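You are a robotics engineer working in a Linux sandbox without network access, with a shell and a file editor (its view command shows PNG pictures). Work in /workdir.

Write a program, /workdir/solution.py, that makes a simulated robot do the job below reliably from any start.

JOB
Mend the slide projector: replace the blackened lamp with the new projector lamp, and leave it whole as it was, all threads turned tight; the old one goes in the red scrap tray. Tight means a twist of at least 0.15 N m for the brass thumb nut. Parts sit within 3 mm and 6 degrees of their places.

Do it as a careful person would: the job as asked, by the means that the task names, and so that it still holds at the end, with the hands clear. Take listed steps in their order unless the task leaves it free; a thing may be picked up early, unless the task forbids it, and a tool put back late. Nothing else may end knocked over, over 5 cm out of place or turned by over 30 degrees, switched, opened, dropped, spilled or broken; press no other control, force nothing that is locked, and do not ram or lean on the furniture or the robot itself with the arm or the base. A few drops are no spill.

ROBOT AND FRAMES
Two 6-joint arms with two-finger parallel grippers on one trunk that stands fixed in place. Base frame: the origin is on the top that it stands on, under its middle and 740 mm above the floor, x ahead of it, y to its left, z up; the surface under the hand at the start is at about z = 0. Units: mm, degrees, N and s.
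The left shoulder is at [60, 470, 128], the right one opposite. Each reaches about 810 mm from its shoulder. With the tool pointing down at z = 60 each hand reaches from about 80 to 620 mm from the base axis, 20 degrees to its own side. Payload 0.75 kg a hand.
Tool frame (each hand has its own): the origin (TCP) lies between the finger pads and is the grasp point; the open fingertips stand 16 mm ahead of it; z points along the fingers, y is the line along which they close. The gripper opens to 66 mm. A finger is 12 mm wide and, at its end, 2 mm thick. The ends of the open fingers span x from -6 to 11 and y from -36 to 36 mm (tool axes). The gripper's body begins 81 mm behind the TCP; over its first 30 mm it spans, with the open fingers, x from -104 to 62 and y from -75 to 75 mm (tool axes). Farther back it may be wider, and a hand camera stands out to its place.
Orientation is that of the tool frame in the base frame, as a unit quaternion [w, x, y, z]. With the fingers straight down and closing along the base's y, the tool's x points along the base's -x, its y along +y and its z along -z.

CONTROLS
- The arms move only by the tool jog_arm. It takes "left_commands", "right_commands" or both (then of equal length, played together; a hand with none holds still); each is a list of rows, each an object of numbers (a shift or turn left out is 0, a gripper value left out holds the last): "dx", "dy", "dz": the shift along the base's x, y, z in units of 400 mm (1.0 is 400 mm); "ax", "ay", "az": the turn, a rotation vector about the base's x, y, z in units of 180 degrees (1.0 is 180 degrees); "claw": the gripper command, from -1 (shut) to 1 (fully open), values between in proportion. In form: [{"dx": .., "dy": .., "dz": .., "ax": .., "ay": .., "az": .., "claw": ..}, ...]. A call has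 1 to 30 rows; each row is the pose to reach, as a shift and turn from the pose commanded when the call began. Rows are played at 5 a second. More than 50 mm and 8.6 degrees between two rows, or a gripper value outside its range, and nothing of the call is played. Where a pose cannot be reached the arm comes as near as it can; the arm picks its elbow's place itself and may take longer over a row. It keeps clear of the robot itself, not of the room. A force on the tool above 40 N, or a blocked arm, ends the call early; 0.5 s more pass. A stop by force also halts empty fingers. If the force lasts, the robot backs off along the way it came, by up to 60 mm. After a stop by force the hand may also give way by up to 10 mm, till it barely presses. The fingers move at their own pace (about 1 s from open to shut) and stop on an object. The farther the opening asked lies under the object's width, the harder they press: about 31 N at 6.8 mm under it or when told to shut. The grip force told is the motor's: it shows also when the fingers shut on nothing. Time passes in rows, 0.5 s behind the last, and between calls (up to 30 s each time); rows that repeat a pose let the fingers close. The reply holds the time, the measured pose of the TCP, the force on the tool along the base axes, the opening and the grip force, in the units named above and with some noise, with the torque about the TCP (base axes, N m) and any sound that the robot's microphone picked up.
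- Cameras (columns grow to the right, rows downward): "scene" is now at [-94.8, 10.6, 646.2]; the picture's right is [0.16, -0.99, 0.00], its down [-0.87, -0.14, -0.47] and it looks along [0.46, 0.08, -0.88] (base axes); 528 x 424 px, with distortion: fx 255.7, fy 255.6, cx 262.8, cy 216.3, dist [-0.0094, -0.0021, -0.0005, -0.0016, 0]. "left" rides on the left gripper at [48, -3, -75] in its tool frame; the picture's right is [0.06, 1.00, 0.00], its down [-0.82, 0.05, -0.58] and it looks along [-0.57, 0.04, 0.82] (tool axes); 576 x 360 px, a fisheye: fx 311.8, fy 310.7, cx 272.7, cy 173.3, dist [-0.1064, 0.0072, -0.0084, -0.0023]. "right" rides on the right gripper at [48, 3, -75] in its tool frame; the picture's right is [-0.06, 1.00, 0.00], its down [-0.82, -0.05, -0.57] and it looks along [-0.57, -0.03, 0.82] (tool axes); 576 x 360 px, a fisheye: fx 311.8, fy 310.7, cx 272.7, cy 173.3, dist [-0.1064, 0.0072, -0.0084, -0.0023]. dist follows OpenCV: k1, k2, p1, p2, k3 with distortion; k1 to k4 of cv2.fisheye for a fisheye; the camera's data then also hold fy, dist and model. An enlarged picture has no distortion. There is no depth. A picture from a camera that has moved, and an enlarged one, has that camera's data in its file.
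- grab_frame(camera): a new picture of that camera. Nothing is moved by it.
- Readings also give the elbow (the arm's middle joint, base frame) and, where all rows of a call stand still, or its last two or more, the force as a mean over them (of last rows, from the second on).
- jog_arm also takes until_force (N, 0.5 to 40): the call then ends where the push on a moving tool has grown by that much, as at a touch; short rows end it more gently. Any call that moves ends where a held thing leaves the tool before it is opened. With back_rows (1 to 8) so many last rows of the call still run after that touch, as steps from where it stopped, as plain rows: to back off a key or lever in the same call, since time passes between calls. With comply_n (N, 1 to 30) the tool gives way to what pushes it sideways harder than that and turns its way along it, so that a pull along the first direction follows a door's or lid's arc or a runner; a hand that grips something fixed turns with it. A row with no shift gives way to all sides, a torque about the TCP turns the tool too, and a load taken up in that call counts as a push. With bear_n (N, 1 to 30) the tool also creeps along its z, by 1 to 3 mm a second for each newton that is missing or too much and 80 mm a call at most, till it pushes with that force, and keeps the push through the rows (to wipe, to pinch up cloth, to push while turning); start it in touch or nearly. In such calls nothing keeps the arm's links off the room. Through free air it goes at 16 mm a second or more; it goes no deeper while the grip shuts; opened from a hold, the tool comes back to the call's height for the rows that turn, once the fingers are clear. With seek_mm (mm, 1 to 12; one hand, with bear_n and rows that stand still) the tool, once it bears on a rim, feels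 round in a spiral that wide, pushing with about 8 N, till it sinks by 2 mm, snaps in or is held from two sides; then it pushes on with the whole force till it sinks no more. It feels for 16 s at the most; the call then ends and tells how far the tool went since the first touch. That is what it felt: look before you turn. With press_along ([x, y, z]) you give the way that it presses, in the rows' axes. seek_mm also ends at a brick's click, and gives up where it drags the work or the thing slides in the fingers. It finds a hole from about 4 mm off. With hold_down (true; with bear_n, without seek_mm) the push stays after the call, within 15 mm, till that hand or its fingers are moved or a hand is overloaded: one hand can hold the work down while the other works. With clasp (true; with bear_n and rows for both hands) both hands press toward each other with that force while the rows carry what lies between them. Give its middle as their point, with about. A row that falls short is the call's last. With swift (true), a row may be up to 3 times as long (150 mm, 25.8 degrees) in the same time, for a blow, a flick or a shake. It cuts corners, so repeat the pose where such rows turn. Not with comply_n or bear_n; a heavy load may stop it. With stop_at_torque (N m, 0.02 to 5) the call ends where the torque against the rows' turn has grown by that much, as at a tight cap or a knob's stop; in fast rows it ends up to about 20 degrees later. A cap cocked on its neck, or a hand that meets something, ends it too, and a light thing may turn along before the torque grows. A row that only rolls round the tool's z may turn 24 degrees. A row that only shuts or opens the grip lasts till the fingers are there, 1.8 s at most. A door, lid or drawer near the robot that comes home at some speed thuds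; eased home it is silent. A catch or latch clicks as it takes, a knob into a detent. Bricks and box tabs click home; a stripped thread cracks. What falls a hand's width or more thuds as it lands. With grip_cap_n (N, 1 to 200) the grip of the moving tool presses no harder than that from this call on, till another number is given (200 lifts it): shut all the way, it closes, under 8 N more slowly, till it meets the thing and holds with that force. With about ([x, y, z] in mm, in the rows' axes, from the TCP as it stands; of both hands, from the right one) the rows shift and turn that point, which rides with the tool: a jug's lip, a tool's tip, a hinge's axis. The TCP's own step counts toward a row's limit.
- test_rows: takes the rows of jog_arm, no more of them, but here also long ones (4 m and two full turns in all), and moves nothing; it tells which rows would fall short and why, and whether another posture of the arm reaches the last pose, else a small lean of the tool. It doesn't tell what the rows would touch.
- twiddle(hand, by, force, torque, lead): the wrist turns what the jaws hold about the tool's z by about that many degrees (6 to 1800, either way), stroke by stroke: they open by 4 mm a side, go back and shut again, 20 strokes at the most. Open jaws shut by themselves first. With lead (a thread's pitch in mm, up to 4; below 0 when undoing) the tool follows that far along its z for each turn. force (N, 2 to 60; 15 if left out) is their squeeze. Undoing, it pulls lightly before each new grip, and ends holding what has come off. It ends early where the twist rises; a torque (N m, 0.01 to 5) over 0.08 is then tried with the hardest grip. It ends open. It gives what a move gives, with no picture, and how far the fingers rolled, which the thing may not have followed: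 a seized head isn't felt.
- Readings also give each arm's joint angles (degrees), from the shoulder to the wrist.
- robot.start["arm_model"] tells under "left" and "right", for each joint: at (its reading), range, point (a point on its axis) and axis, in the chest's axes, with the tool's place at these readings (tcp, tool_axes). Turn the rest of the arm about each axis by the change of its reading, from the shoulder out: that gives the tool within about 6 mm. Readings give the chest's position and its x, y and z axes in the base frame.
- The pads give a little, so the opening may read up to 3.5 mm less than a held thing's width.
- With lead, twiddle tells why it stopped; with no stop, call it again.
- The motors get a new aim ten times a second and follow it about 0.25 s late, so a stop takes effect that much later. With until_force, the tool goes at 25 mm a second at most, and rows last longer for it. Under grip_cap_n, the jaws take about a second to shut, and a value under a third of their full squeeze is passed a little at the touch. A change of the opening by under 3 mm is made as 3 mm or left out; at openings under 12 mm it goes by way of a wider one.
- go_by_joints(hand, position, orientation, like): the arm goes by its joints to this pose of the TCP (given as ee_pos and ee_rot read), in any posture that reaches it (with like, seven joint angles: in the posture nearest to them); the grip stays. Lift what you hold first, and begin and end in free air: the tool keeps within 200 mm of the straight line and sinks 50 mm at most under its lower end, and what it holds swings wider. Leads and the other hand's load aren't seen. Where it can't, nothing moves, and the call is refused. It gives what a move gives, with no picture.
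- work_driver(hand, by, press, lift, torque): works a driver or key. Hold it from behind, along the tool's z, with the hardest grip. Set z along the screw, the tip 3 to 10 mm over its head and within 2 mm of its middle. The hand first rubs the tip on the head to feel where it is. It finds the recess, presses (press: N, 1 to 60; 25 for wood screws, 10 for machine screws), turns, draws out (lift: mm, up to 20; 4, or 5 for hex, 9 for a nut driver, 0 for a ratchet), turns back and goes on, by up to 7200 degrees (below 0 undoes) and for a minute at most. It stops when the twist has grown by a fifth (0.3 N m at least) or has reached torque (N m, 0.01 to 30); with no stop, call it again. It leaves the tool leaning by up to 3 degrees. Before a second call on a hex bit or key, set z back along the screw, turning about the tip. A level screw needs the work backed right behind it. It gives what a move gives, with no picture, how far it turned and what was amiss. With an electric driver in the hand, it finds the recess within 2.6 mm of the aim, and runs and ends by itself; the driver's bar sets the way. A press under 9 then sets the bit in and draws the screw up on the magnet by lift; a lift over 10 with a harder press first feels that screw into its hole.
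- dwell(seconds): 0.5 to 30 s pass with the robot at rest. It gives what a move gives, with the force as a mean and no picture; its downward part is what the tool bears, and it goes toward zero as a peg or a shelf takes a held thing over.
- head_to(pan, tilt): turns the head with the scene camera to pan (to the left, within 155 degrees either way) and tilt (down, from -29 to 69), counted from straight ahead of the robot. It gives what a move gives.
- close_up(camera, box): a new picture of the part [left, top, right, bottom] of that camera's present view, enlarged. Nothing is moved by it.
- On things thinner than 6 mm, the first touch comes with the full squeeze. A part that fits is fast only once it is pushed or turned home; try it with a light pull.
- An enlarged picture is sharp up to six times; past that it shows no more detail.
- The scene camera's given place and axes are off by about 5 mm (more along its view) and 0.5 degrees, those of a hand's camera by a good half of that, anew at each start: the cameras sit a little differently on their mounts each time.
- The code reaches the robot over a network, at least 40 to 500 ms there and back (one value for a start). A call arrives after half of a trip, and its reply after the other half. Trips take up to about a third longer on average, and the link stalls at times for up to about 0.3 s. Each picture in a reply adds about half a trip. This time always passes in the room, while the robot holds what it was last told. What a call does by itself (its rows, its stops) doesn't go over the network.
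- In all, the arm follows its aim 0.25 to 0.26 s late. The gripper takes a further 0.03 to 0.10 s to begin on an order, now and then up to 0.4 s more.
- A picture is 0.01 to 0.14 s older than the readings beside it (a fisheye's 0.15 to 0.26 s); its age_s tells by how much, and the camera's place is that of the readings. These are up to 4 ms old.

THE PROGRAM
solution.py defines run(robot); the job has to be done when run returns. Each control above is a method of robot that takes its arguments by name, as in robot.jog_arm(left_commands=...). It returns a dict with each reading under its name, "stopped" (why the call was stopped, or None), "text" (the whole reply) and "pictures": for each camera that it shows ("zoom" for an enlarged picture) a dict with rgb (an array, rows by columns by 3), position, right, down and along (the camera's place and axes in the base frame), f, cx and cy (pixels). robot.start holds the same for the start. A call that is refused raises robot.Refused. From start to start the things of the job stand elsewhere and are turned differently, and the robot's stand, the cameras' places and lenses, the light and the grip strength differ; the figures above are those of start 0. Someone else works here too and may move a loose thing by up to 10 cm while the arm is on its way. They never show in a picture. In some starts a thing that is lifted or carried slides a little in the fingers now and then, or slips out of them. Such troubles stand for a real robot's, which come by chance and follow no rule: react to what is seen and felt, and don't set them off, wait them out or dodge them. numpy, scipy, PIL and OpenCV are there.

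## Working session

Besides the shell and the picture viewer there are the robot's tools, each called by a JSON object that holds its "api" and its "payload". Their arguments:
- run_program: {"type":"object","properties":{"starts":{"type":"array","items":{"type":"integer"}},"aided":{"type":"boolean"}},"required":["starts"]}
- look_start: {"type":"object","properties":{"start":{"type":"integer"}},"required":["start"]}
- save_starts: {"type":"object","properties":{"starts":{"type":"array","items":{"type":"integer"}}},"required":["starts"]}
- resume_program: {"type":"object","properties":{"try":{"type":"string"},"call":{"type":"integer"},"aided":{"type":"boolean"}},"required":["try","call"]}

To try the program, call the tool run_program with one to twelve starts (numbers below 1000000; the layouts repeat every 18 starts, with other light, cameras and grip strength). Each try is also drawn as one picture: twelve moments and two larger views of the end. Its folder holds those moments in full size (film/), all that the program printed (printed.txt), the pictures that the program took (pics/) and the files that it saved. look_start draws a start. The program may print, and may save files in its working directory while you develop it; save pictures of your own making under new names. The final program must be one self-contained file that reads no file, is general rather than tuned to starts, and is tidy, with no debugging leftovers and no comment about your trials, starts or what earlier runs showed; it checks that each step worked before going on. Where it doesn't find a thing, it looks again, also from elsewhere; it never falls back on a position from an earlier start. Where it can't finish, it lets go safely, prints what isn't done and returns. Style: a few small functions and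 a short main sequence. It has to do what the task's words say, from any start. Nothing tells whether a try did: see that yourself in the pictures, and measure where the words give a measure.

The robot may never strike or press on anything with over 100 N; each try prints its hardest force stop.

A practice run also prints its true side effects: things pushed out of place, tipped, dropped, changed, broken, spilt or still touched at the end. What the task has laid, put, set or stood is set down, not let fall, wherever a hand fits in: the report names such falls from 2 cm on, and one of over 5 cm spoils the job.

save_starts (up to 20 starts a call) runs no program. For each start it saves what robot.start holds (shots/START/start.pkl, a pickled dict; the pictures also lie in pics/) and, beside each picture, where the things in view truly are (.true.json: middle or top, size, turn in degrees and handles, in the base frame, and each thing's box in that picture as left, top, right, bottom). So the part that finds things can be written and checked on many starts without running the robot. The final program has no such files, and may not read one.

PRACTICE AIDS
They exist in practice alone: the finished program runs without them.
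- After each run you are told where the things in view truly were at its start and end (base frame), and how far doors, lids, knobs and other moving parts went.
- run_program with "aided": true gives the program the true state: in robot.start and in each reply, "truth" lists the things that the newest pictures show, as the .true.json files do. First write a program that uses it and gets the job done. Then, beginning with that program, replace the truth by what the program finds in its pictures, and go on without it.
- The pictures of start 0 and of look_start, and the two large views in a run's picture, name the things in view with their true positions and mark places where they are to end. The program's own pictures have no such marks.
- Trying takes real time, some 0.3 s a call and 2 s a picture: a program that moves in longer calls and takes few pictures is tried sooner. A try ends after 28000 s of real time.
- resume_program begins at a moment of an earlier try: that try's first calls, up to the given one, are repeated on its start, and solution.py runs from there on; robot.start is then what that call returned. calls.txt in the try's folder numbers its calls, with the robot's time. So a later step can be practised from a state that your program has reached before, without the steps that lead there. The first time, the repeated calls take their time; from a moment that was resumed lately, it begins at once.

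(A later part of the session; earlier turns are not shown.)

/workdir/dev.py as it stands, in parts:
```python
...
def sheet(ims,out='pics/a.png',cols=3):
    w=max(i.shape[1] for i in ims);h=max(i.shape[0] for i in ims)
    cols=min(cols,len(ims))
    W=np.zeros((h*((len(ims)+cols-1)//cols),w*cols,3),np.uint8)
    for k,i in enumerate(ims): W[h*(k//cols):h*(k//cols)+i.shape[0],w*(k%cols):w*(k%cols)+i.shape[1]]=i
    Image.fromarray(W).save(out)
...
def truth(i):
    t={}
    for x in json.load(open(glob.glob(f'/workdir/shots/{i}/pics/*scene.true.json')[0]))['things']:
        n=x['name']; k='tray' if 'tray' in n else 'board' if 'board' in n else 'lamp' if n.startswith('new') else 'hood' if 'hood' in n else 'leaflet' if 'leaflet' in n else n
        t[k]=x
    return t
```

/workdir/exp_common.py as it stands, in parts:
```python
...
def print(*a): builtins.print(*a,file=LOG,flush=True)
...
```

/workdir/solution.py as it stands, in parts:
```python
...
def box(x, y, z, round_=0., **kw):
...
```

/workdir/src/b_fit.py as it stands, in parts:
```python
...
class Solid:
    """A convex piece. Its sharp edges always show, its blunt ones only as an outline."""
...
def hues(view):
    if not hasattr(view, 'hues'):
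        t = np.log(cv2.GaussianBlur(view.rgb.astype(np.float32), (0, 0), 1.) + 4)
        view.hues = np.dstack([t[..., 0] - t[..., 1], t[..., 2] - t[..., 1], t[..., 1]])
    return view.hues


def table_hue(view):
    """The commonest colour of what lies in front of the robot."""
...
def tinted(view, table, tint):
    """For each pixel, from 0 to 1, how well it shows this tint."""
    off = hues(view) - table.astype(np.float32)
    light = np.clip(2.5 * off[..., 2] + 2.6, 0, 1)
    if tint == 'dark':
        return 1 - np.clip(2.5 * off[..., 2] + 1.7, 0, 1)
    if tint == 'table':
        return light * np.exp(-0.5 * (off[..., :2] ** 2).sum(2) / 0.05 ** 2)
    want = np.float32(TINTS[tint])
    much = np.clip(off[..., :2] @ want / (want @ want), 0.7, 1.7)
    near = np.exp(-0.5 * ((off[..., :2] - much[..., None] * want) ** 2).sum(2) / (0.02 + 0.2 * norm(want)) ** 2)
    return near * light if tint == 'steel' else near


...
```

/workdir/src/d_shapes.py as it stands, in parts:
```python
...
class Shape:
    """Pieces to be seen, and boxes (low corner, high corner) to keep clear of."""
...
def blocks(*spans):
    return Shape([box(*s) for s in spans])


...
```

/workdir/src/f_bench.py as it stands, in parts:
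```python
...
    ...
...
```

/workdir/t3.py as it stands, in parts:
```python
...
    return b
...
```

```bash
    finger.skin = np.vstack([corners, (corners[:, :2] + corners[:, 2:]).repeat(2, 1) / 2]).reshape(-1, 3)
    finger.exact = [Solid(corners[[0, -2]].reshape(-1, 3), sharp=100)]
    return finger


FINGERS = {side: make_finger(side) for side in (-1, 1)}
HAND = blocks(((-22, 24), (-75, 75), (-112, -78)), ((-28, 28), (-32, 32), (-230, -105)),
              ((-106, -20), (-24, 24), (-142, -92)), ((20, 62), (-10, 10), (-100, -70)))
FOREARM, UPPER_ARM = blocks(((-35, 35), (-35, 35), (-30, 320))), blocks(((-40, 40), (-35, 35), (130, 330)))
POLE = blocks(((-28, 28), (-28, 28), (0, 700)), ((-48, 48), (-48, 48), (0, 20)))
FOOT = blocks(((-105, 105), (-45, 45), (-128, -103)), ((-75, 75), (-100, 100), (-128, -103)),
              ((-60, 60), (-60, 60), (-128, 60)), ((-210, -50), (-50, 50), (-128, -45)))
E
cat > src/e_arm.py <<'E'


# ---------------------------------------------------------------- what is believed, the head and the arms

class Trouble(Exception):
    """A step did not work."""


class Belief:
    """A Gaussian over named groups of numbers, improved by measurements."""

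    def __init__(self, **spreads):
        ends = np.cumsum([len(s) for s in spreads.values()])
        self.part = {k: np.arange(e - len(s), e) for (k, s), e in zip(spreads.items(), ends)}
        self.x, self.cov = np.zeros(ends[-1]), np.diag(np.concatenate(list(spreads.values())) ** 2.)

    def __getitem__(self, name):
        return self.x[self.part[name]]

    def slopes(self, names, f, x):
        at = lambda y: f(*[y[self.part[n]] for n in names])
        value = at(x)
        J = np.zeros((len(value), len(x)))
        for i in np.concatenate([self.part[n] for n in names]):
            J[:, i] = (at(x + 0.01 * (np.arange(len(x)) == i)) - value) / 0.01
        return value, J

    def learn(self, sightings):
        """Each sighting is (names, f, covariance), where f(the named groups) should be zero."""
        x = self.x
        noise = block_diag(*[s[2] for s in sightings])
        for _ in range(3):
            parts = [self.slopes(names, f, x) for names, f, _ in sightings]
            miss, J = np.concatenate([p[0] for p in parts]), np.vstack([p[1] for p in parts])
            gain = np.linalg.solve(J @ self.cov @ J.T + noise, J @ self.cov).T
            x = self.x - gain @ (miss + J @ (self.x - x))
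        self.x, self.cov = x, self.cov - gain @ J @ self.cov
        self.cov = (self.cov + self.cov.T) / 2

    def loosen(self, name, spread):
        self.cov[self.part[name], self.part[name]] += np.asarray(spread, float) ** 2


def enlarged(robot, camera, lens, T, point, radius):
    """A close picture of a ball round the point, from a camera at T."""
    q = apply(inv(T), point)
    uv = np.clip(lens.pixels(q), 30, (lens.w - 30, lens.h - 30))
    half = max(np.arctan2(radius, norm(q)) * lens.f[0], 30)
    frame = np.clip(np.r_[uv - half, uv + half], 0, (lens.w, lens.h) * 2)
    return View(robot.close_up(camera=camera, box=frame.tolist())['pictures']['zoom'])


class Head:
    def __init__(self, robot):
        self.robot, self.lens = robot, View(robot.start['pictures']['scene'])

    def wide(self):
        self.lens = View(self.robot.grab_frame(camera='scene')['pictures']['scene'])
        return self.lens

    def picture(self, point, radius):
        return enlarged(self.robot, 'scene', self.lens, self.lens.T, point, radius)


# Joint zeros, joint scales, sag, sag under a load, the arm's foot, the camera's mount.
ARM_SPREAD = np.r_[1.5, 1.5, 1.5, 3, 3, 3, [0.4] * 6, [0.5] * 6, [0.3] * 6, [2] * 3, [0.3] * 3, [3] * 3, [0.25] * 3]


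class Arm:
    """One arm. Poses given to it and told by it are true ones: readings corrected by the belief."""

    def __init__(self, robot, side, belief):
        self.robot, self.side, self.belief = robot, side, belief
        self.chain = Chain(robot.start, side)
        self.play = np.array([0.3, 0.5, 0.55, 0.2, 0.2, 0.35])      # how far friction keeps each joint behind
        self.sag, self.slid = np.zeros(6), np.zeros(6)
        self.held, self.span = None, 0.
        self.take_in(robot.start)
        self.lens = View(robot.start['pictures'][side])
        self.mount, self.aim = inv(self.read) @ self.lens.T, self.read

    # -- where it is

    def take_in(self, reply):
        s = self.side
        w, x, y, z = reply[s + '_ee_rot']
        self.width, self.force = reply[s + '_gripper_width'], np.array(reply[s + '_force'])
        self.q = np.array(reply[s + '_joint angles'])[self.chain.real] * self.chain.sense
        self.set_reading(pose(reply[s + '_ee_pos'], Rotation.from_quat([x, y, z, w]).as_matrix()))

    def set_reading(self, T):
        self.read, self.q = T, self.chain.near(T, self.q)

    def load(self):
        return self.held.weight if self.held else 0.

    def links(self, q, x=None, load=None):
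        """The true poses of tool, upper arm and forearm at the read joint angles q."""
        x = self.belief[self.side] if x is None else x
        bend = (x[12:18] + x[18:24] * (self.load() if load is None else load)) * self.chain.rises(q) / np.radians(300)
        q = q + x[:6] + x[6:12] * np.sin(np.radians(q - (60, 0, 90, 0, 90, 0))) + bend
        return nudge(x[24:30]) @ np.array(self.chain.links(q))

    def now(self):
        return self.links(self.q)[0]

    def camera(self, x=None):
        """The camera's true pose in the tool's frame."""
        return self.mount @ nudge((self.belief[self.side] if x is None else x)[30:])

    def shapes(self, q=None, width=None):
        """Its fingers, hand and links with their poses."""
        tool, upper, fore = self.links(self.q if q is None else q)
        half = (self.width if width is None else width) / 2
        return [(FINGERS[s], tool @ pose((0, s * half, 0))) for s in FINGERS] + [(HAND, tool), (FOREARM, fore), (UPPER_ARM, upper)]

    def joints_for(self, goal, q):
        """The joint angles, near q, to be read when the tool truly is at goal; None if out of reach."""
        for _ in range(3):
            q = self.chain.solve(moved(self.chain.tool(q), gap(self.links(q)[0], goal)), q)
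            if q is None:
                return None
        return q

    def posture(self, goal, near=None):
        """Joint angles for goal that leave some room to the joints' ends and to the wrist's dead point, or None."""
        q = min(self.chain.postures(goal), key=lambda q: abs(q[3]), default=None) if near is None else near
        q = None if q is None else self.joints_for(goal, q)
        roomy = q is not None and np.all(np.abs(q - self.chain.range.T).min(0) > (8, 2, 6, 8, 1.5, 8)) and abs(q[4]) > 14
        return q if roomy and (near is None or np.abs(q - near).max() < 70) else None

    def postures(self, goals):
        """The same for poses that the tool passes one after the other; None unless it reaches all."""
        qs = []
        for goal in goals:
            qs.append(self.posture(goal, qs[-1] if qs else None))
            if qs[-1] is None:
                return None
        return np.array(qs)

    # -- moving

    def call(self, name, **arguments):
        """Returns why the call stopped early, or None."""
        reply = getattr(self.robot, name)(**arguments)
        self.take_in(reply)
        if reply['stopped']:
            self.aim = self.chain.tool(self.q + self.sag)
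        return reply['stopped']

    def check_hold(self):
        if self.held and self.width < self.span - 5:
            thing = self.release(None)
            raise Trouble('the %s slipped out' % thing.name)

    def aimed(self):
        """The joint angles of the commanded pose."""
        return self.chain.near(self.aim, self.q)

    def rows(self, steps, width=None, **options):
        """Play shifts and turns of the commanded pose; the jaws get their order with the first."""
        rows = [dict(zip(('dx', 'dy', 'dz', 'ax', 'ay', 'az'), np.r_[s[:3] / 400, s[3:] / 180].tolist())) for s in steps]
        if width is not None:
            rows[0]['claw'] = float(np.clip(width / 33 - 1, -1, 1))
        self.aim = moved(self.aim, steps[-1])
        stopped = self.call('jog_arm', **{self.side + '_commands': rows}, **options)
        self.check_hold()
        if stopped:
            raise Trouble('the %s arm was stopped: %s' % (self.side, stopped))

    def jaws(self, width, **options):
        self.rows([np.zeros(6)], width, **options)

    def go(self, goal, pace=25.):
        """Straight to goal, `pace` mm a row, allowing for the joints' friction."""
        start, end = self.q, self.joints_for(goal, self.q)
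        if end is None or np.abs(end - start).max() > 100:
            raise Trouble('the %s arm does not reach' % self.side)
        moves, sign = np.abs(end - start) > 0.06, np.sign(end - start)
        lead = np.where(moves, self.sag + sign * self.play, np.clip(self.aimed() - start, self.sag - self.play, self.sag + self.play))
        way = gap(self.aim, self.chain.tool(end + lead))
        n = int(np.clip(np.ceil(max(norm(way[:3]) / pace, norm(way[3:]) / 6)), 1, 30))
        ahead = gap(self.aim, self.chain.tool(start + lead)) * (n > 1) * (norm(self.aimed() - start - lead) < 3)
        self.rows([ahead + (way - ahead) * (i + 1) / n for i in range(n)])
        self.slid = np.where(np.abs(self.q - start) > 0.25, sign, 0)

    def adapt(self):
        """After a move through free air: learn how far the joints that slid trail their aim."""
        miss = np.where(self.slid != 0, self.aimed() - self.q - self.sag - self.slid * self.play, 0)
        self.sag += 0.3 * np.clip(miss, -1, 1)
        self.play = np.clip(self.play + 0.15 * miss * self.slid, 0.08, 1.0)

    def settle(self, goal, within=0.6, point=TIPS, tries=5):
        """Go on correcting till that point of the tool is within so many mm of its place."""
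        for _ in range(tries):
            if norm((apply(self.now(), point) - apply(goal, point)) @ goal[:3, :3] * (1, 1, 0.4)) < within:
                break
            self.go(goal)
            self.adapt()

    def feel(self, goal, way, give, step=2.5):
        """Step along `way` to goal and on, till something keeps the tool `give` mm behind. Returns how far it is from goal."""
        short = lambda: (goal - self.now())[:3, 3] @ way
        aim = short()
        while short() - aim < give and aim > -give - 8:
            aim -= step
            self.go(pose(-aim * way) @ goal, step)
        return short()

    def swing(self, end):
        """To these joint angles, all joints moving evenly."""
        self.slid = np.where(np.abs(end - self.q) > 1, np.sign(end - self.q), 0)
        end = np.clip(end + self.sag + self.slid * self.play, *(self.chain.range + (0.3, -0.3)).T)
        aim = self.chain.tool(end)
        x, y, z, w = Rotation.from_matrix(aim[:3, :3]).as_quat()
        stopped = self.call('go_by_joints', hand=self.side, position=aim[:3, 3].tolist(), orientation=[w, x, y, z],
                            like=np.insert(end * self.chain.sense, 2, 0).tolist())
        self.aim = self.aim if stopped else aim
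        self.check_hold()
        if stopped:
            raise Trouble('the %s arm was stopped: %s' % (self.side, stopped))
        self.adapt()

    def roll(self, by, ahead, width, **options):
        """Set the jaws, then turn the wrist about the tool's z and go so far along it."""
        n, z = int(np.ceil(abs(by) / 23)), self.aim[:3, 2]
        self.rows([np.r_[z * ahead, z * by] * i / n for i in range(n + 1)], width, **options)

    # -- holding

    def grasp(self, thing, width):
        self.jaws(0, grip_cap_n=thing.squeeze)
        self.jaws(0)
        if not width - 5 < self.width < width + 3:
            self.jaws(width + 14)
            raise Trouble('the fingers missed the %s' % thing.name)
        self.held, self.span = thing, self.width
        thing.put_at(thing.now(), self)

    def release(self, onto):
        thing, self.held = self.held, None
        thing.put_at(thing.now(), onto)
        return thing

    # -- its camera

    def picture(self, point, radius):
        view = enlarged(self.robot, self.side, self.lens, self.now() @ self.camera(), point, radius)
        self.set_reading(view.T @ inv(self.mount))
        view.T = self.now() @ self.camera()
        return view

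    def wide(self):
        return self.picture(apply(self.now() @ self.camera(), UP), 1000)
E
cat > src/f_bench.py <<'E'


# ---------------------------------------------------------------- the bench: seeing

CELL, CORNER = 10., np.array([-400., -800.])        # the map of the table
TALL = 280.                                         # height taken for anything large that is not known
SURE = 0.45                                         # share of its outline by which a thing counts as seen


class Bench:
    """The table with its things, the robot's eyes and arms, and what is known of them."""

    def __init__(self, robot):
        self.belief = Belief(left=ARM_SPREAD, right=ARM_SPREAD, projector=np.array([6, 6, 1.5]))
        self.robot, self.head = robot, Head(robot)
        self.arms = [Arm(robot, side, self.belief) for side in ('left', 'right')]
        self.projector, self.tray, self.board = make_projector(), make_tray(), make_board()
        self.nuts, self.hood, self.baffle, self.chimney = [make_nut(-38), make_nut(38)], make_hood(), make_baffle(), make_chimney()
        self.old, self.new = make_lamp('old lamp', 'dark'), make_lamp('new lamp', 'blue')
        parts = [*self.nuts, self.hood, self.baffle, self.chimney, self.old]
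        for part in parts:
            part.on, part.T = self.projector, part.seat
        self.things = [self.projector, *parts, self.new, self.tray, self.board]
        self.stand = [(POLE, np.eye(4))] + [(FOOT, pose(arm.chain.shoulder)) for arm in self.arms]
        self.bare = self.to_wall = None
        self.reserved = []

    def known(self):
        return [t for t in self.things if (t.on if isinstance(t.on, Thing) else t).T is not None]

    def other(self, arm):
        return self.arms[arm is self.arms[0]]

    def robot_in(self, view, eye):
        """The robot's own pieces, as that eye sees them."""
        shapes = self.stand + [s for arm in self.arms for s in arm.shapes()[:2 if arm is eye else 5]]
        return [(shape.pieces, inv(view.T) @ T) for shape, T in shapes]

    def scene(self, view, eye, without=()):
        return [(t.pieces, inv(view.T) @ t.now()) for t in self.known() if t not in without] + self.robot_in(view, eye)

    def fit(self, view, eye, loose, camera=np.full(6, 1e-3), slides=None):
        """Fit things, each loose = {thing: (frame, spread)} about its frame, and the camera; the first thing leads.

        Returns the fit, the first thing's share, and the things' poses. slides: reach, in mm, of a search beforehand."""
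        things = list(loose)
        before = [inv(frame) @ t.now() for t, (frame, _) in loose.items()]
        rest = self.scene(view, eye, things)
        poses = lambda x: [frame @ nudge(v) @ T for (frame, _), v, T in zip(loose.values(), x[6:].reshape(-1, 6), before)]

        def scenes(x):
            fixed, free = inv(view.T), inv(view.T @ nudge(x[:6]))
            return [[(t.pieces, (fixed if t.on is eye else free) @ T) for t, T in zip(things, poses(x))] + rest]

        spread = np.concatenate([camera] + [s for _, s in loose.values()])
        used, starts = range(len(things)), [np.zeros(len(spread))]
        middle = apply(inv(view.T), things[0].middle())
        px = view.f[0] / norm(middle)
        for turn in shifts(view, scenes(starts[0])[0], used, int(np.clip(slides * px, 8, 130)), 3) if slides else ():
            x = np.zeros(len(spread))
            if camera[3] > 0.1:
                x[3:6] = turn
            else:
                x[6:9] = loose[things[0]][0][:3, :3].T @ view.T[:3, :3] @ (rot(turn).T @ middle - middle)
            starts.append(x)
        steps = (max(2.2 * px, 8), max(1.4 * px, 6), 5, 3, 2, 1.5, 1.5)
        fits = [Fit([view], scenes, spread, used, x, steps) for x in starts]
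        fit = max(fits, key=lambda f: f.share(px=max(1.2, 0.35 * px)))
        return fit, fit.share(None if camera[3] > 0.1 else 0, max(1.2, 0.35 * px)), poses(fit.x)

    def play_of(self, thing, eye, doubt):
        """The frame about which a thing may be off, and by how much."""
        if thing.on is eye:
            return eye.now() @ pose(TIPS), np.array([2.5, 0.5, 2.5, 1, 5, 1.5])
        tilt = 1.5 if thing.on is None and thing.upright() else 4
        return pose(thing.middle()), np.array([doubt, doubt, min(doubt, 4), tilt, tilt, 1 + doubt / 2])

    def look(self, eye, thing, doubt=3., view=None):
        """Measure a thing that is within about `doubt` mm of where it is thought to be. Returns how well it was seen."""
        view = view or eye.picture(thing.middle(), norm(thing.size) / 2 + 4 + 1.5 * doubt)
        parts = [t for t in self.things if t.on is thing]
        loose = {t: self.play_of(thing, eye, doubt) for t in [thing] + parts}
        _, share, poses = self.fit(view, eye, loose, slides=2.5 * doubt * (doubt > 2))
        if share > SURE:
            thing.put_at(poses[0], thing.on)
        return share

    def sight(self, arm, part=None, height=None, doubt=1.5, learn=True):
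        """Measure the arm against the projector, and with it the thing in its hand and the given part."""
        projector, side = self.projector, arm.side
        point = apply(projector.now(), (15, 0, height or 100)) if part is None else part.middle()
        view = arm.picture(point, 75 + 2 * doubt)
        loose = {projector: (projector.now(), np.full(6, 1e-3))}
        for t in self.known():
            if t is part or t.on is arm:
                loose[t] = self.play_of(t, arm, 3.)
            elif t.on is projector and (t in self.nuts or t is self.hood or self.hood.on is not projector):
                loose[t] = t.now(), np.array([0.4, 0.4, 0.3, 0.15, 0.15, 0.4])
        fit, share, poses = self.fit(view, arm, loose, np.array([2, 2, 2, 0.5, 0.5, 0.5]) * doubt, 2.5 * doubt * (doubt > 2))
        if share < SURE:
            if doubt < 8:
                return self.sight(arm, part, height, 10., learn)
            raise Trouble('the projector is not where it was')
        seen = inv(view.T @ nudge(fit.x[:6])) @ projector.now()
        place, q, load = projector.now(), arm.q, arm.load()
        for k, (t, T) in enumerate(zip(loose, poses)):
            if (t is part or t.on is arm) and fit.share(k, 2) > SURE:
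                t.put_at(T, t.on)
            elif t is part:
                raise Trouble('the %s is not where it was' % t.name)

        def miss(x, p):
            d = seen @ inv(place @ flat(p[0], p[1], 0, p[2])) @ arm.links(q, x, load)[0] @ arm.camera(x)
            return np.r_[d[:3, 3], rotvec(d)]

        sighting = (side, 'projector'), miss, fit.cov[:6, :6] + np.diag([0.15] * 3 + [0.04] * 3) ** 2
        if learn:
            self.belief.loosen('projector', np.array([0.15, 0.15, 0.05]) * (1 if doubt < 8 else 100))
            self.belief.loosen(side, np.r_[[0.03] * 6, np.zeros(30)])
            self.learn([sighting])
        return sighting

    def learn(self, sightings):
        self.belief.learn(sightings)
        x, y, yaw = self.belief['projector']
        self.projector.T = self.projector.T @ flat(x, y, 0, yaw)
        self.belief.x[self.belief.part['projector']] = 0

    def sight_fingers(self, arm):
        """Measure the camera against its own fingers."""
        view, mount = arm.picture(apply(arm.now(), (0, 0, 0)), 38), arm.belief[arm.side][30:]
        scenes = lambda x: [[(FINGERS[s].exact, inv(arm.camera() @ nudge(x[:6])) @ pose((0, s * (arm.width + x[6]) / 2, 0)))
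                             for s in FINGERS]]
        tips = apply(inv(arm.camera()), TIPS)
        starts = [np.r_[tips - rot(turn).T @ tips, np.zeros(4)] for turn in shifts(view, scenes(np.zeros(7))[0], (0, 1), 70, 3)]
        fit = max((Fit([view], scenes, [4] * 3 + [0.3] * 3 + [0.5], (0, 1), x, (14, 10, 7, 5, 3, 2, 2)) for x in starts),
                  key=lambda f: f.share(px=2))
        if fit.share(px=2) > SURE:
            self.learn([((arm.side,), lambda x: x[30:] - mount - fit.x[:6], fit.cov[:6, :6] + np.diag([0.3] * 3 + [0.1] * 3) ** 2)])

    def spot(self, eye, thing, near=None, reach=160, view=None):
        """Find a thing on the table by its colours, and make sure of it by its edges."""
        view, was = view or eye.wide(), (thing.on, thing.T)
        parts = [t for t in self.things if t.on is thing]
        likely = lambda p: (self.on_map(self.to_wall, p) > 0 if self.to_wall is not None else True) and (
            norm((p - near)[:2]) < reach if near is not None else norm(p) < 750)
        found, close, at = [], None, None
        for T in guesses(view, thing, [(thing.pieces, np.eye(4))] + [(t.pieces, t.T) for t in parts],
                         self.scene(view, eye, [thing] + parts), likely):
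            thing.on, thing.T = None, T
            if close is None or norm(thing.middle() - at) > 25:
                at = thing.middle()
                close = eye.picture(at, norm(thing.size) / 2 + 25)
            found.append((self.look(eye, thing, 8., close) - 0.03 * len(found), thing.T))
            if found[-1][0] > 0.7 and thing.tint != 'wood':
                break
        share, T = max(found, key=lambda f: f[0], default=(0, None))
        if share < SURE:
            thing.on, thing.T = was
        elif thing.period == 180 and was[1] is not None and was[0] is None and T[:3, 0] @ was[1][:3, 0] < 0:
            thing.T = T @ spin(2, 180)
        else:
            thing.T = T
        return share >= SURE

    # -- room

    def map_table(self, view):
        """For each cell of the table's level: how far to the edge of the bare table, and to something large and unknown."""
        cells = np.moveaxis(np.mgrid[:120, :160], 0, -1) * CELL + CORNER
        q = apply(inv(view.T), np.dstack([cells, np.zeros(cells.shape[:2])]))
        uv = view.pixels(q)
        u, v = np.clip(uv, 0, (view.w - 1, view.h - 1)).round().astype(int).transpose(2, 0, 1)
        covered = cv2.dilate(paint(view, self.scene(view, self.head)), np.ones((9, 9)))
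        seen = view.inside(uv) & (q[..., 2] > 0.5 * np.linalg.norm(q, axis=2)) & (covered[v, u] == 0)
        bare = seen & (cv2.medianBlur(tinted(view, table_hue(view), 'table'), 3)[v, u] > 0.15)
        other = ~bare[tuple(ndimage.distance_transform_edt(~seen, return_distances=False, return_indices=True))]
        label, _ = ndimage.label(ndimage.binary_opening(other, iterations=3, border_value=1))
        large = (label > 0) & (np.bincount(label.ravel())[label] > 500)
        self.bare, self.to_wall = (CELL * ndimage.distance_transform_edt(m) for m in (bare, ~large))

    @staticmethod
    def on_map(values, pts):
        return ndimage.map_coordinates(values, ((np.atleast_2d(pts)[:, :2] - CORNER) / CELL).T, order=1, mode='nearest')

    def clearance(self, pts, shapes):
        far = np.full(len(pts), 99.)
        if self.to_wall is not None:
            far = np.hypot(np.maximum(self.on_map(self.to_wall, pts) - CELL, 0), np.maximum(pts[:, 2] - TALL, 0))
        for shape, T in shapes:
            far = np.minimum(far, shape.distance(apply(inv(T), pts)))
        return far

    def room(self, arm, qs, width=None, skip=(), also=None):
        """The least room, beyond a margin, that the arm has at these joint angles; things in skip don't count."""
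        own = arm.shapes(np.atleast_2d(qs), width)
        margins = [1.5, 1.5, 7, 12, 12]
        if arm.held and arm.held not in skip:
            own, margins = own + [(arm.held, own[2][1] @ arm.held.T)], margins + [4]
        pts = [apply(T, shape.skin).reshape(-1, 3) for shape, T in own]
        margin, pts = np.repeat(margins, [len(p) for p in pts]), np.vstack(pts)
        shapes = [(t, t.now()) for t in self.known() if t.on is not arm and t not in skip] + self.stand
        shapes += self.other(arm).shapes() if also is None else also
        return float(np.min(np.minimum(self.clearance(pts, shapes), pts[:, 2]) - margin))
E
cat > src/g_moves.py <<'E'


# ---------------------------------------------------------------- moving about

REST = np.array([0., -25, 92, 0, 108, 0])
LIFTS = ((0, 0), (10, -4), (20, -8), (32, -8), (40, 15), (55, 25))      # shoulder back, elbow folded


def between(a, b):
    return np.linspace(a, b, int(np.abs((b - a) * (1, 1, 1, 0.6, 0.6, 0.3)).max() / 3) + 2)


def swing(bench, arm, end):
    """To these joint angles, by the lowest way that is clear."""
    lift = lambda q, back, fold: np.clip(q + (0, -back, fold, 0, back - fold, 0), *(arm.chain.range + (3, -3)).T) if back else q
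    ups = [[lift(q, *l) for l in LIFTS] for q in (arm.q, end)]
    legs = {}
    leg = lambda k, i: legs.setdefault((k, i), None) or legs.__setitem__((k, i), bench.room(arm, between(ups[k][0], ups[k][i]))) or legs[k, i]
    enough, ways = min(8, leg(0, 0), leg(1, 0)) - 1, []
    for i, j in sorted(product(range(len(LIFTS)), repeat=2), key=sum):
        room = min(leg(0, i), leg(1, j))
        if room > min(enough, 0) - 4:
            ways.append((min(room, bench.room(arm, between(ups[0][i], ups[1][j]))), i, j))
            if ways[-1][0] >= enough:
                break
    room, i, j = max(ways, key=lambda w: w[0])
    if room < min(enough, 0) - 4:
        raise Trouble('the %s arm has no clear way' % arm.side)
    for q in [ups[0][i]] * (i > 0) + [ups[1][j]] * (j > 0) + [end]:
        arm.swing(q)


def rest(bench, arm):
    if np.abs(arm.q - REST).max() > 8:
        swing(bench, arm, REST)


def choose(options, rate, what):
    """The first option with room to spare, else the roomiest. rate(option) gives (room, postures) or None."""
    rated = []
    for option in options:
        rating = rate(option)
        if rating is not None:
            rated.append((rating[0], option, rating[1]))
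            if rating[0] >= 0:
                break
    if not rated or max(r[0] for r in rated) < -4:
        raise Trouble('there is no room to ' + what)
    return max(rated, key=lambda r: r[0])[1:]


def rate_path(bench, arm, goals, width=None, skip=(), also=None):
    """Room along tool poses from the innermost to the outermost; at that one, the things in skip count too."""
    qs = arm.postures(goals)
    if qs is None:
        return None
    path = np.vstack([np.linspace(a, b, 3, endpoint=False) for a, b in zip(qs, qs[1:])] + [qs[-1:]])
    return min(bench.room(arm, path, width, skip, also), bench.room(arm, qs[-1], width, (), also)), qs


def facing(arm, point, roll, tilt, far):
    """A tool pose from which the camera sees the point."""
    out = np.degrees(np.arctan2(*(point - arm.chain.shoulder)[1::-1]))
    return flat(*point, out) @ spin(1, -tilt) @ spin(2, roll) @ DOWN @ pose((0.55 * far - 20, 0, -far))


def peer(bench, arm, point, far=70, rolls=(0, -60, 60, -120, 120), least=0):
    """Bring the camera over a point."""
    def rate(T):
        q = arm.posture(T)
        return None if q is None else (bench.room(arm, q) - 8, q)
    views = [facing(arm, point, roll, tilt, far + more) for more in (0, 50) for tilt in range(least, 75, 12) for roll in rolls]
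    swing(bench, arm, choose(views, rate, 'look')[1])


# ---------------------------------------------------------------- getting to know the bench

def nearest_arm(bench, point):
    return min(bench.arms, key=lambda arm: norm((point - arm.chain.shoulder)[:2]))


def find(bench, thing, arm=None):
    """Find a thing that is on the table: from where the hand is, from the head, and then from elsewhere."""
    near = thing.middle() if thing.T is not None else None
    if arm and bench.spot(arm, thing, near):
        return
    for arm in bench.arms:
        rest(bench, arm)
    if bench.spot(bench.head, thing):
        return
    places = [t.middle() for t in (thing, bench.board, bench.projector) if t.T is not None]
    for place in places + [np.array([x, y, 0.]) for x in (300, 120) for y in (-250, 250)]:
        arm = nearest_arm(bench, place)
        for rolls in ((0, -40, 40), (100, -100, 140, -140)):
            try:
                rest(bench, bench.other(arm))
                peer(bench, arm, place * (1, 1, 0), 170, rolls)
            except Trouble:
                continue
            if not arm.held and bench.spot(arm, thing):
                return
    raise Trouble('the %s is not to be found' % thing.name)


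def calibrate(bench, arm):
    """Look at the projector from several sides, to learn where hand and camera truly are."""
    arm.jaws(30)
    bench.sight_fingers(arm)
    top = apply(bench.projector.now(), 170 * UP)
    for i, (rolls, least, far) in enumerate([((0, 30), 0, 110), ((80, 50), 0, 70), ((0, 30), 36, 80), ((-80, -50), 0, 70), ((0, 30), 0, 60)]):
        peer(bench, arm, top, far, rolls, least)
        bench.sight(arm, height=150, doubt=7. if i < 2 else 3.)


def survey(bench):
    for arm in bench.arms:
        rest(bench, arm)
    view = bench.head.wide()
    for thing in (bench.projector, bench.tray):
        if not bench.spot(bench.head, thing, view=view):
            find(bench, thing)
    bench.map_table(view)
    bench.spot(bench.head, bench.board, view=view)
    bench.spot(bench.head, bench.new, view=view)
    bench.main = nearest_arm(bench, bench.hood.middle())
    for arm in (bench.other(bench.main), bench.main):
        rest(bench, bench.other(arm))
        calibrate(bench, arm)
    if bench.new.T is None:
        find(bench, bench.new)
E
cat > dev.py.new <<'E'
E
rm dev.py.new; cat > t3.py <<'E'
from dev import *
class Fake:
    class Refused(Exception): pass
    def __init__(s,i): s.start=pickle.load(open(f'shots/{i}/start.pkl','rb'))
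def truebench(i):
    r=Fake(i); b=Bench(r); t=truth(i)
    b.projector.T=flat(*t['hood']['centre'][:2],0,t['hood']['yaw'])
    tr=t.get('tray',t.get('scrap')); b.tray.T=flat(*tr.get('centre',tr.get('top'))[:2],0,tr['yaw'])
    bd=t['board']; b.board.T=flat(*bd.get('centre',bd.get('top'))[:2],0,bd['yaw'])
    l=t['lamp']; b.new.T=flat(*l['centre'],l['yaw']-90)@spin(1,90)@pose(-43.7*UP)
    return b
if __name__=='__main__':
  ims=[]
  for i in range(18):
    b=truebench(i); v=b.head.lens; b.map_table(v)
    im=np.dstack([b.to_wall==0,b.bare>0,b.bare*0]).astype(np.uint8)*120
    for t in b.known():
        for p in (apply(t.now(),t.skin)[:,:2]-CORNER)/CELL: im[int(round(p[0])),int(round(p[1]))]=(255,255,255)
    for s,T in b.stand:
        for p in (apply(T,s.skin)[:,:2]-CORNER)/CELL: im[int(round(p[0])),int(round(p[1]))]=(0,0,255)
    ims.append(cv2.resize(im[::-1,::-1],None,fx=2,fy=2,interpolation=0))
  sheet(ims,cols=5)
  ims=[]
  for i in (0,8): 
    b=truebench(i); v=b.head.lens; ims.append(overlay(v,b.scene(v,b.head),1.8,3,1.3))
  sheet(ims,'pics/b.png')
E
python3 t3.py
```

```text
(no output)
```

View /workdir/pics/a.png

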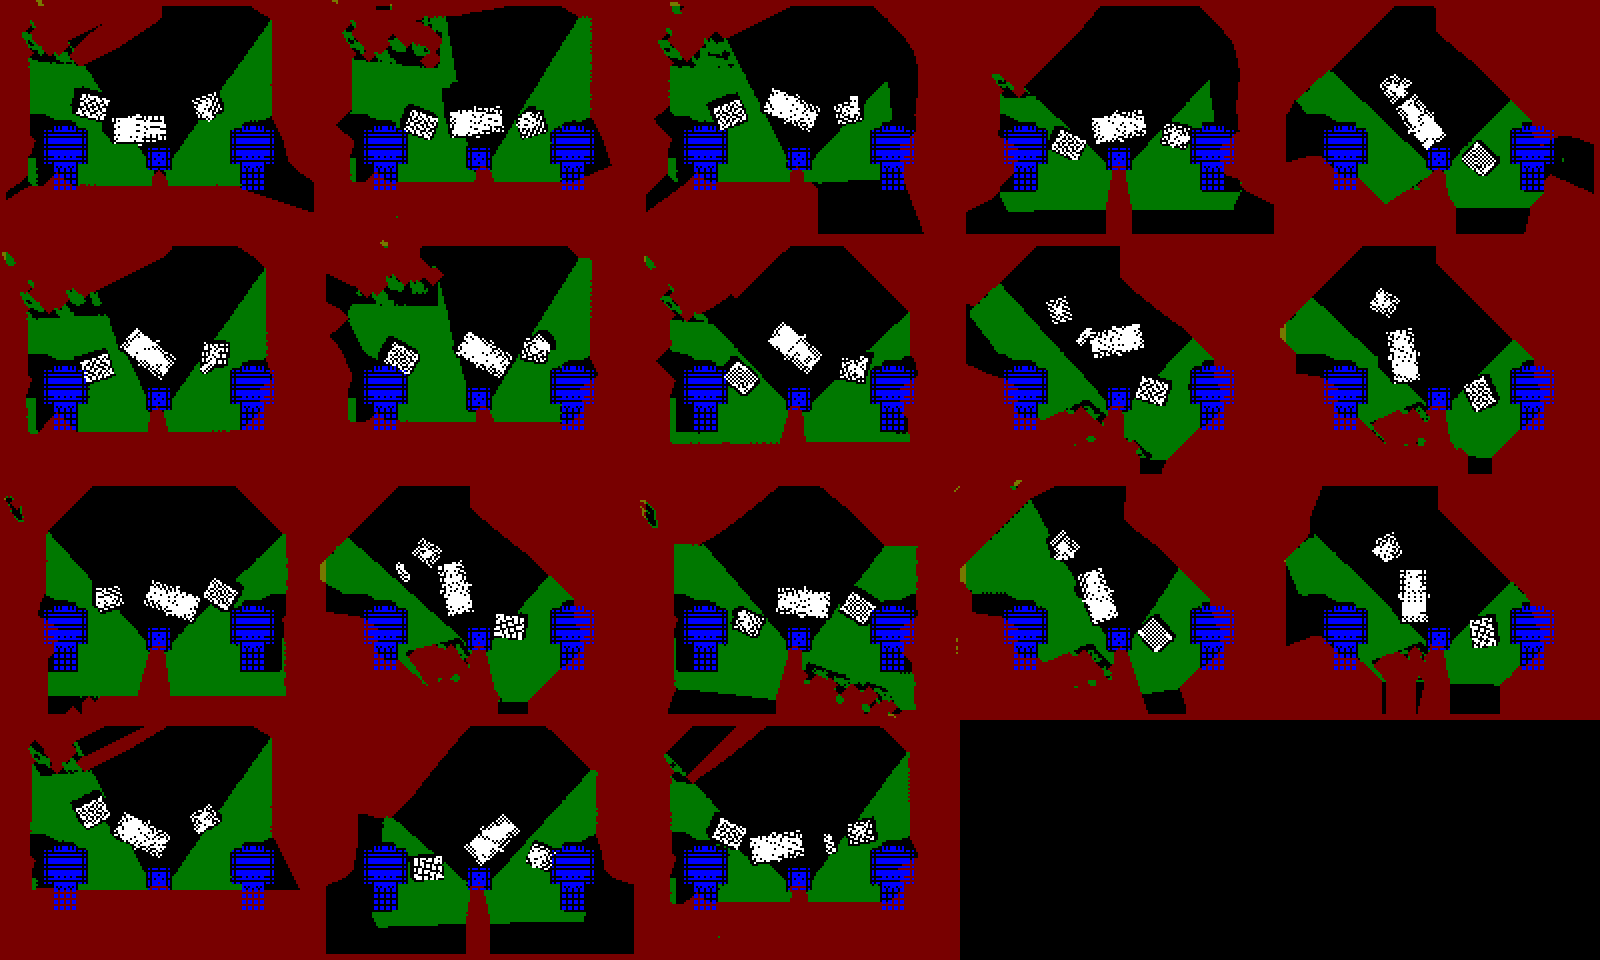

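View /workdir/pics/b.png

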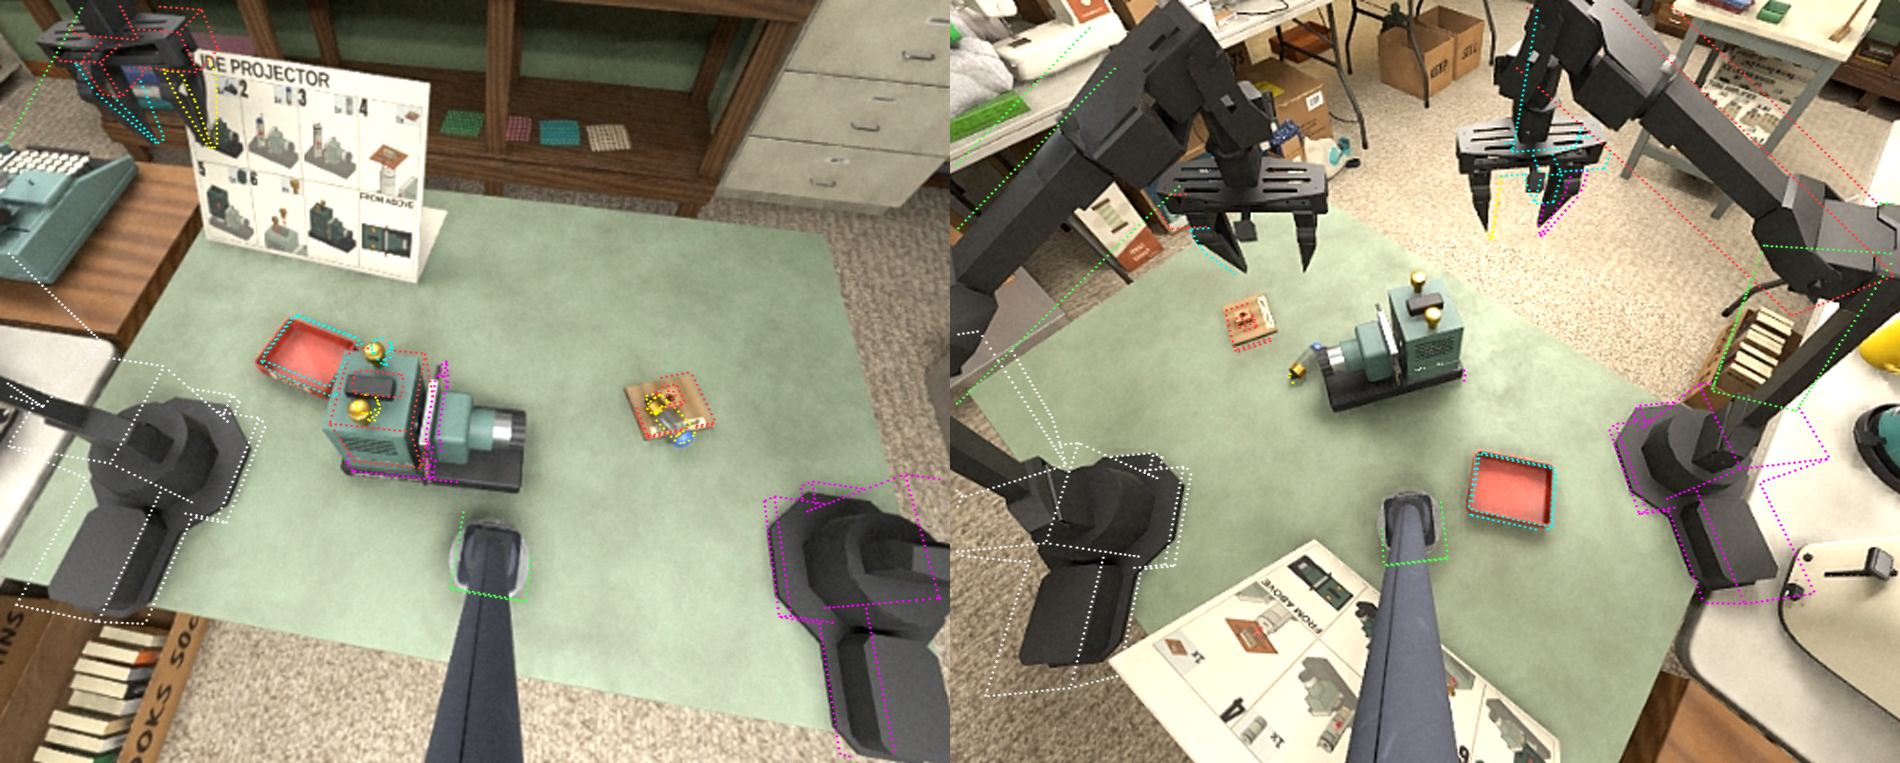

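```bash
cd /workdir; python3 - <<'E'
s=open('src/d_shapes.py').read()
s=s.replace("POLE = blocks(((-28, 28), (-28, 28), (0, 700)), ((-48, 48), (-48, 48), (0, 20)))","POLE = Shape([Solid([(x - z * 0.3, y, z) for x in (-26, 26) for y in (-26, 26) for z in (0, 520)]), box((-48, 48), (-48, 48), (0, 20))],\n             [((-48, -48, 0), (48, 48, 20))] + [((-50 - z * 0.3, -26, z), (26 - z * 0.3, 26, z + 80)) for z in range(0, 640, 80)])")
open('src/d_shapes.py','w').write(s)
E
cat > t4.py <<'E'
from t3 import *
ims=[]
for i in (1,2,8,12,16,6):
    b=truebench(i); v=b.head.lens; off=hues(v)-table_hue(v)
    ims.append(np.clip(128+off*(500,500,150),0,255).astype(np.uint8))
    print(i,table_hue(v))
sheet(ims,cols=3)
E
python3 t4.py
```

```text
1 [-0.07 -0.16  5.05]
2 [ 0.04 -0.2   5.16]
8 [-0.04 -0.2   5.06]
12 [-0.01 -0.17  5.2 ]
16 [-0.04 -0.2   4.92]
6 [-0.04 -0.19  5.04]
```

View /workdir/pics/a.png

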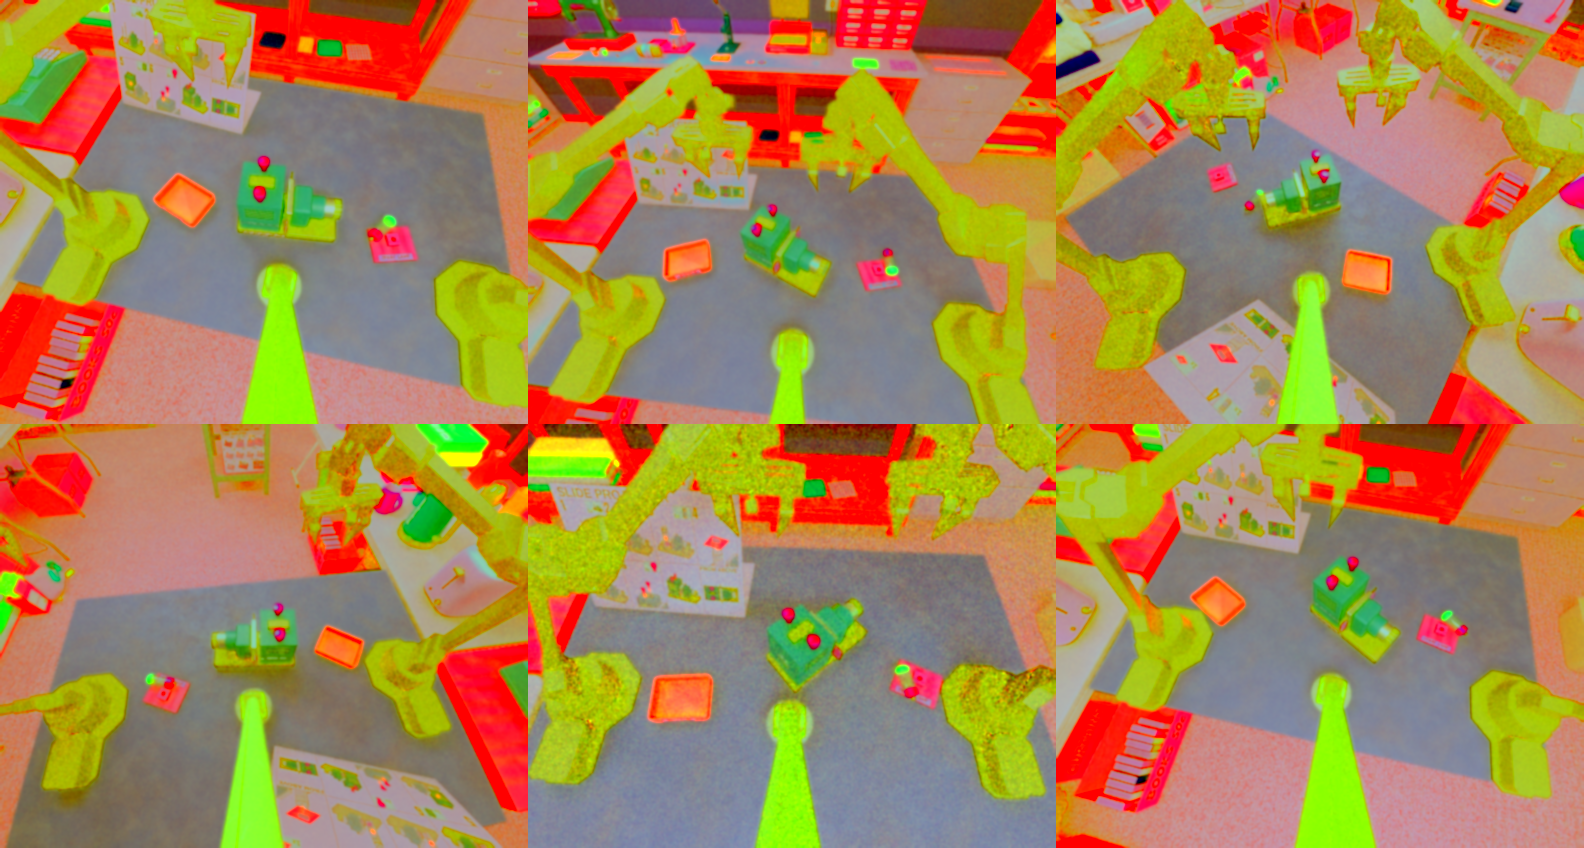

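```bash
cd /workdir; python3 - <<'E'
s=open('src/b_fit.py').read()
s=s.replace("""        return light * np.exp(-0.5 * (off[..., :2] ** 2).sum(2) / 0.05 ** 2)""","""        return light * np.exp(-0.5 * ((off[..., :2] ** 2).sum(2) / 0.04 ** 2 + np.maximum(off[..., 2], 0) ** 2 / 0.2 ** 2))""")
open('src/b_fit.py','w').write(s)
s=open('src/f_bench.py').read()
a=s.index("        bare = seen & (cv2.median"); b=s.index("        self.bare, self.to_wall = (CELL")
s=s[:a]+'''        bare = seen & (cv2.medianBlur(tinted(view, table_hue(view), 'table'), 5)[v, u] > 0.15)
        bare = ndimage.binary_opening(bare | ~seen, iterations=3) & bare
        other = ~bare[tuple(ndimage.distance_transform_edt(~seen, return_distances=False, return_indices=True))]
        label, _ = ndimage.label(ndimage.binary_opening(other, iterations=2, border_value=1))
        large = (label > 0) & (np.bincount(label.ravel())[label] > 500)
'''+s[b:]
open('src/f_bench.py','w').write(s)
E
cat >> t3.py <<'E'
  for i in range(18):
    b=truebench(i); b.map_table(b.head.lens); l=truth(i)['leaflet']; 
    if i<3: print(l)
E
python3 t3.py
```

```text
{'name': 'projector leaflet', 'centre': [563.0, 394.0, 133.0], 'size': [420.0, 193.0, 265.0], 'yaw': -96.0, 'tilt': 0, 'foot_top_z': [0.0, 265.0], 'box': [100, 27, 248, 158]}
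{'name': 'projector leaflet', 'centre': [555.0, 399.0, 133.0], 'size': [420.0, 193.0, 265.0], 'yaw': -96.0, 'tilt': 0, 'foot_top_z': [0.0, 265.0], 'box': [108, -6, 261, 134]}
{'name': 'projector leaflet', 'centre': [543.0, 413.0, 133.0], 'size': [420.0, 193.0, 265.0], 'yaw': -89.0, 'tilt': 0, 'foot_top_z': [0.0, 265.0], 'box': [97, 120, 229, 209]}Traceback (most recent call last):
  File "/workdir/t3.py", line 28, in <module>
    b=truebench(i); b.map_table(b.head.lens); l=truth(i)['leaflet'];
                                                ~~~~~~~~^^^^^^^^^^^
KeyError: 'leaflet'
```

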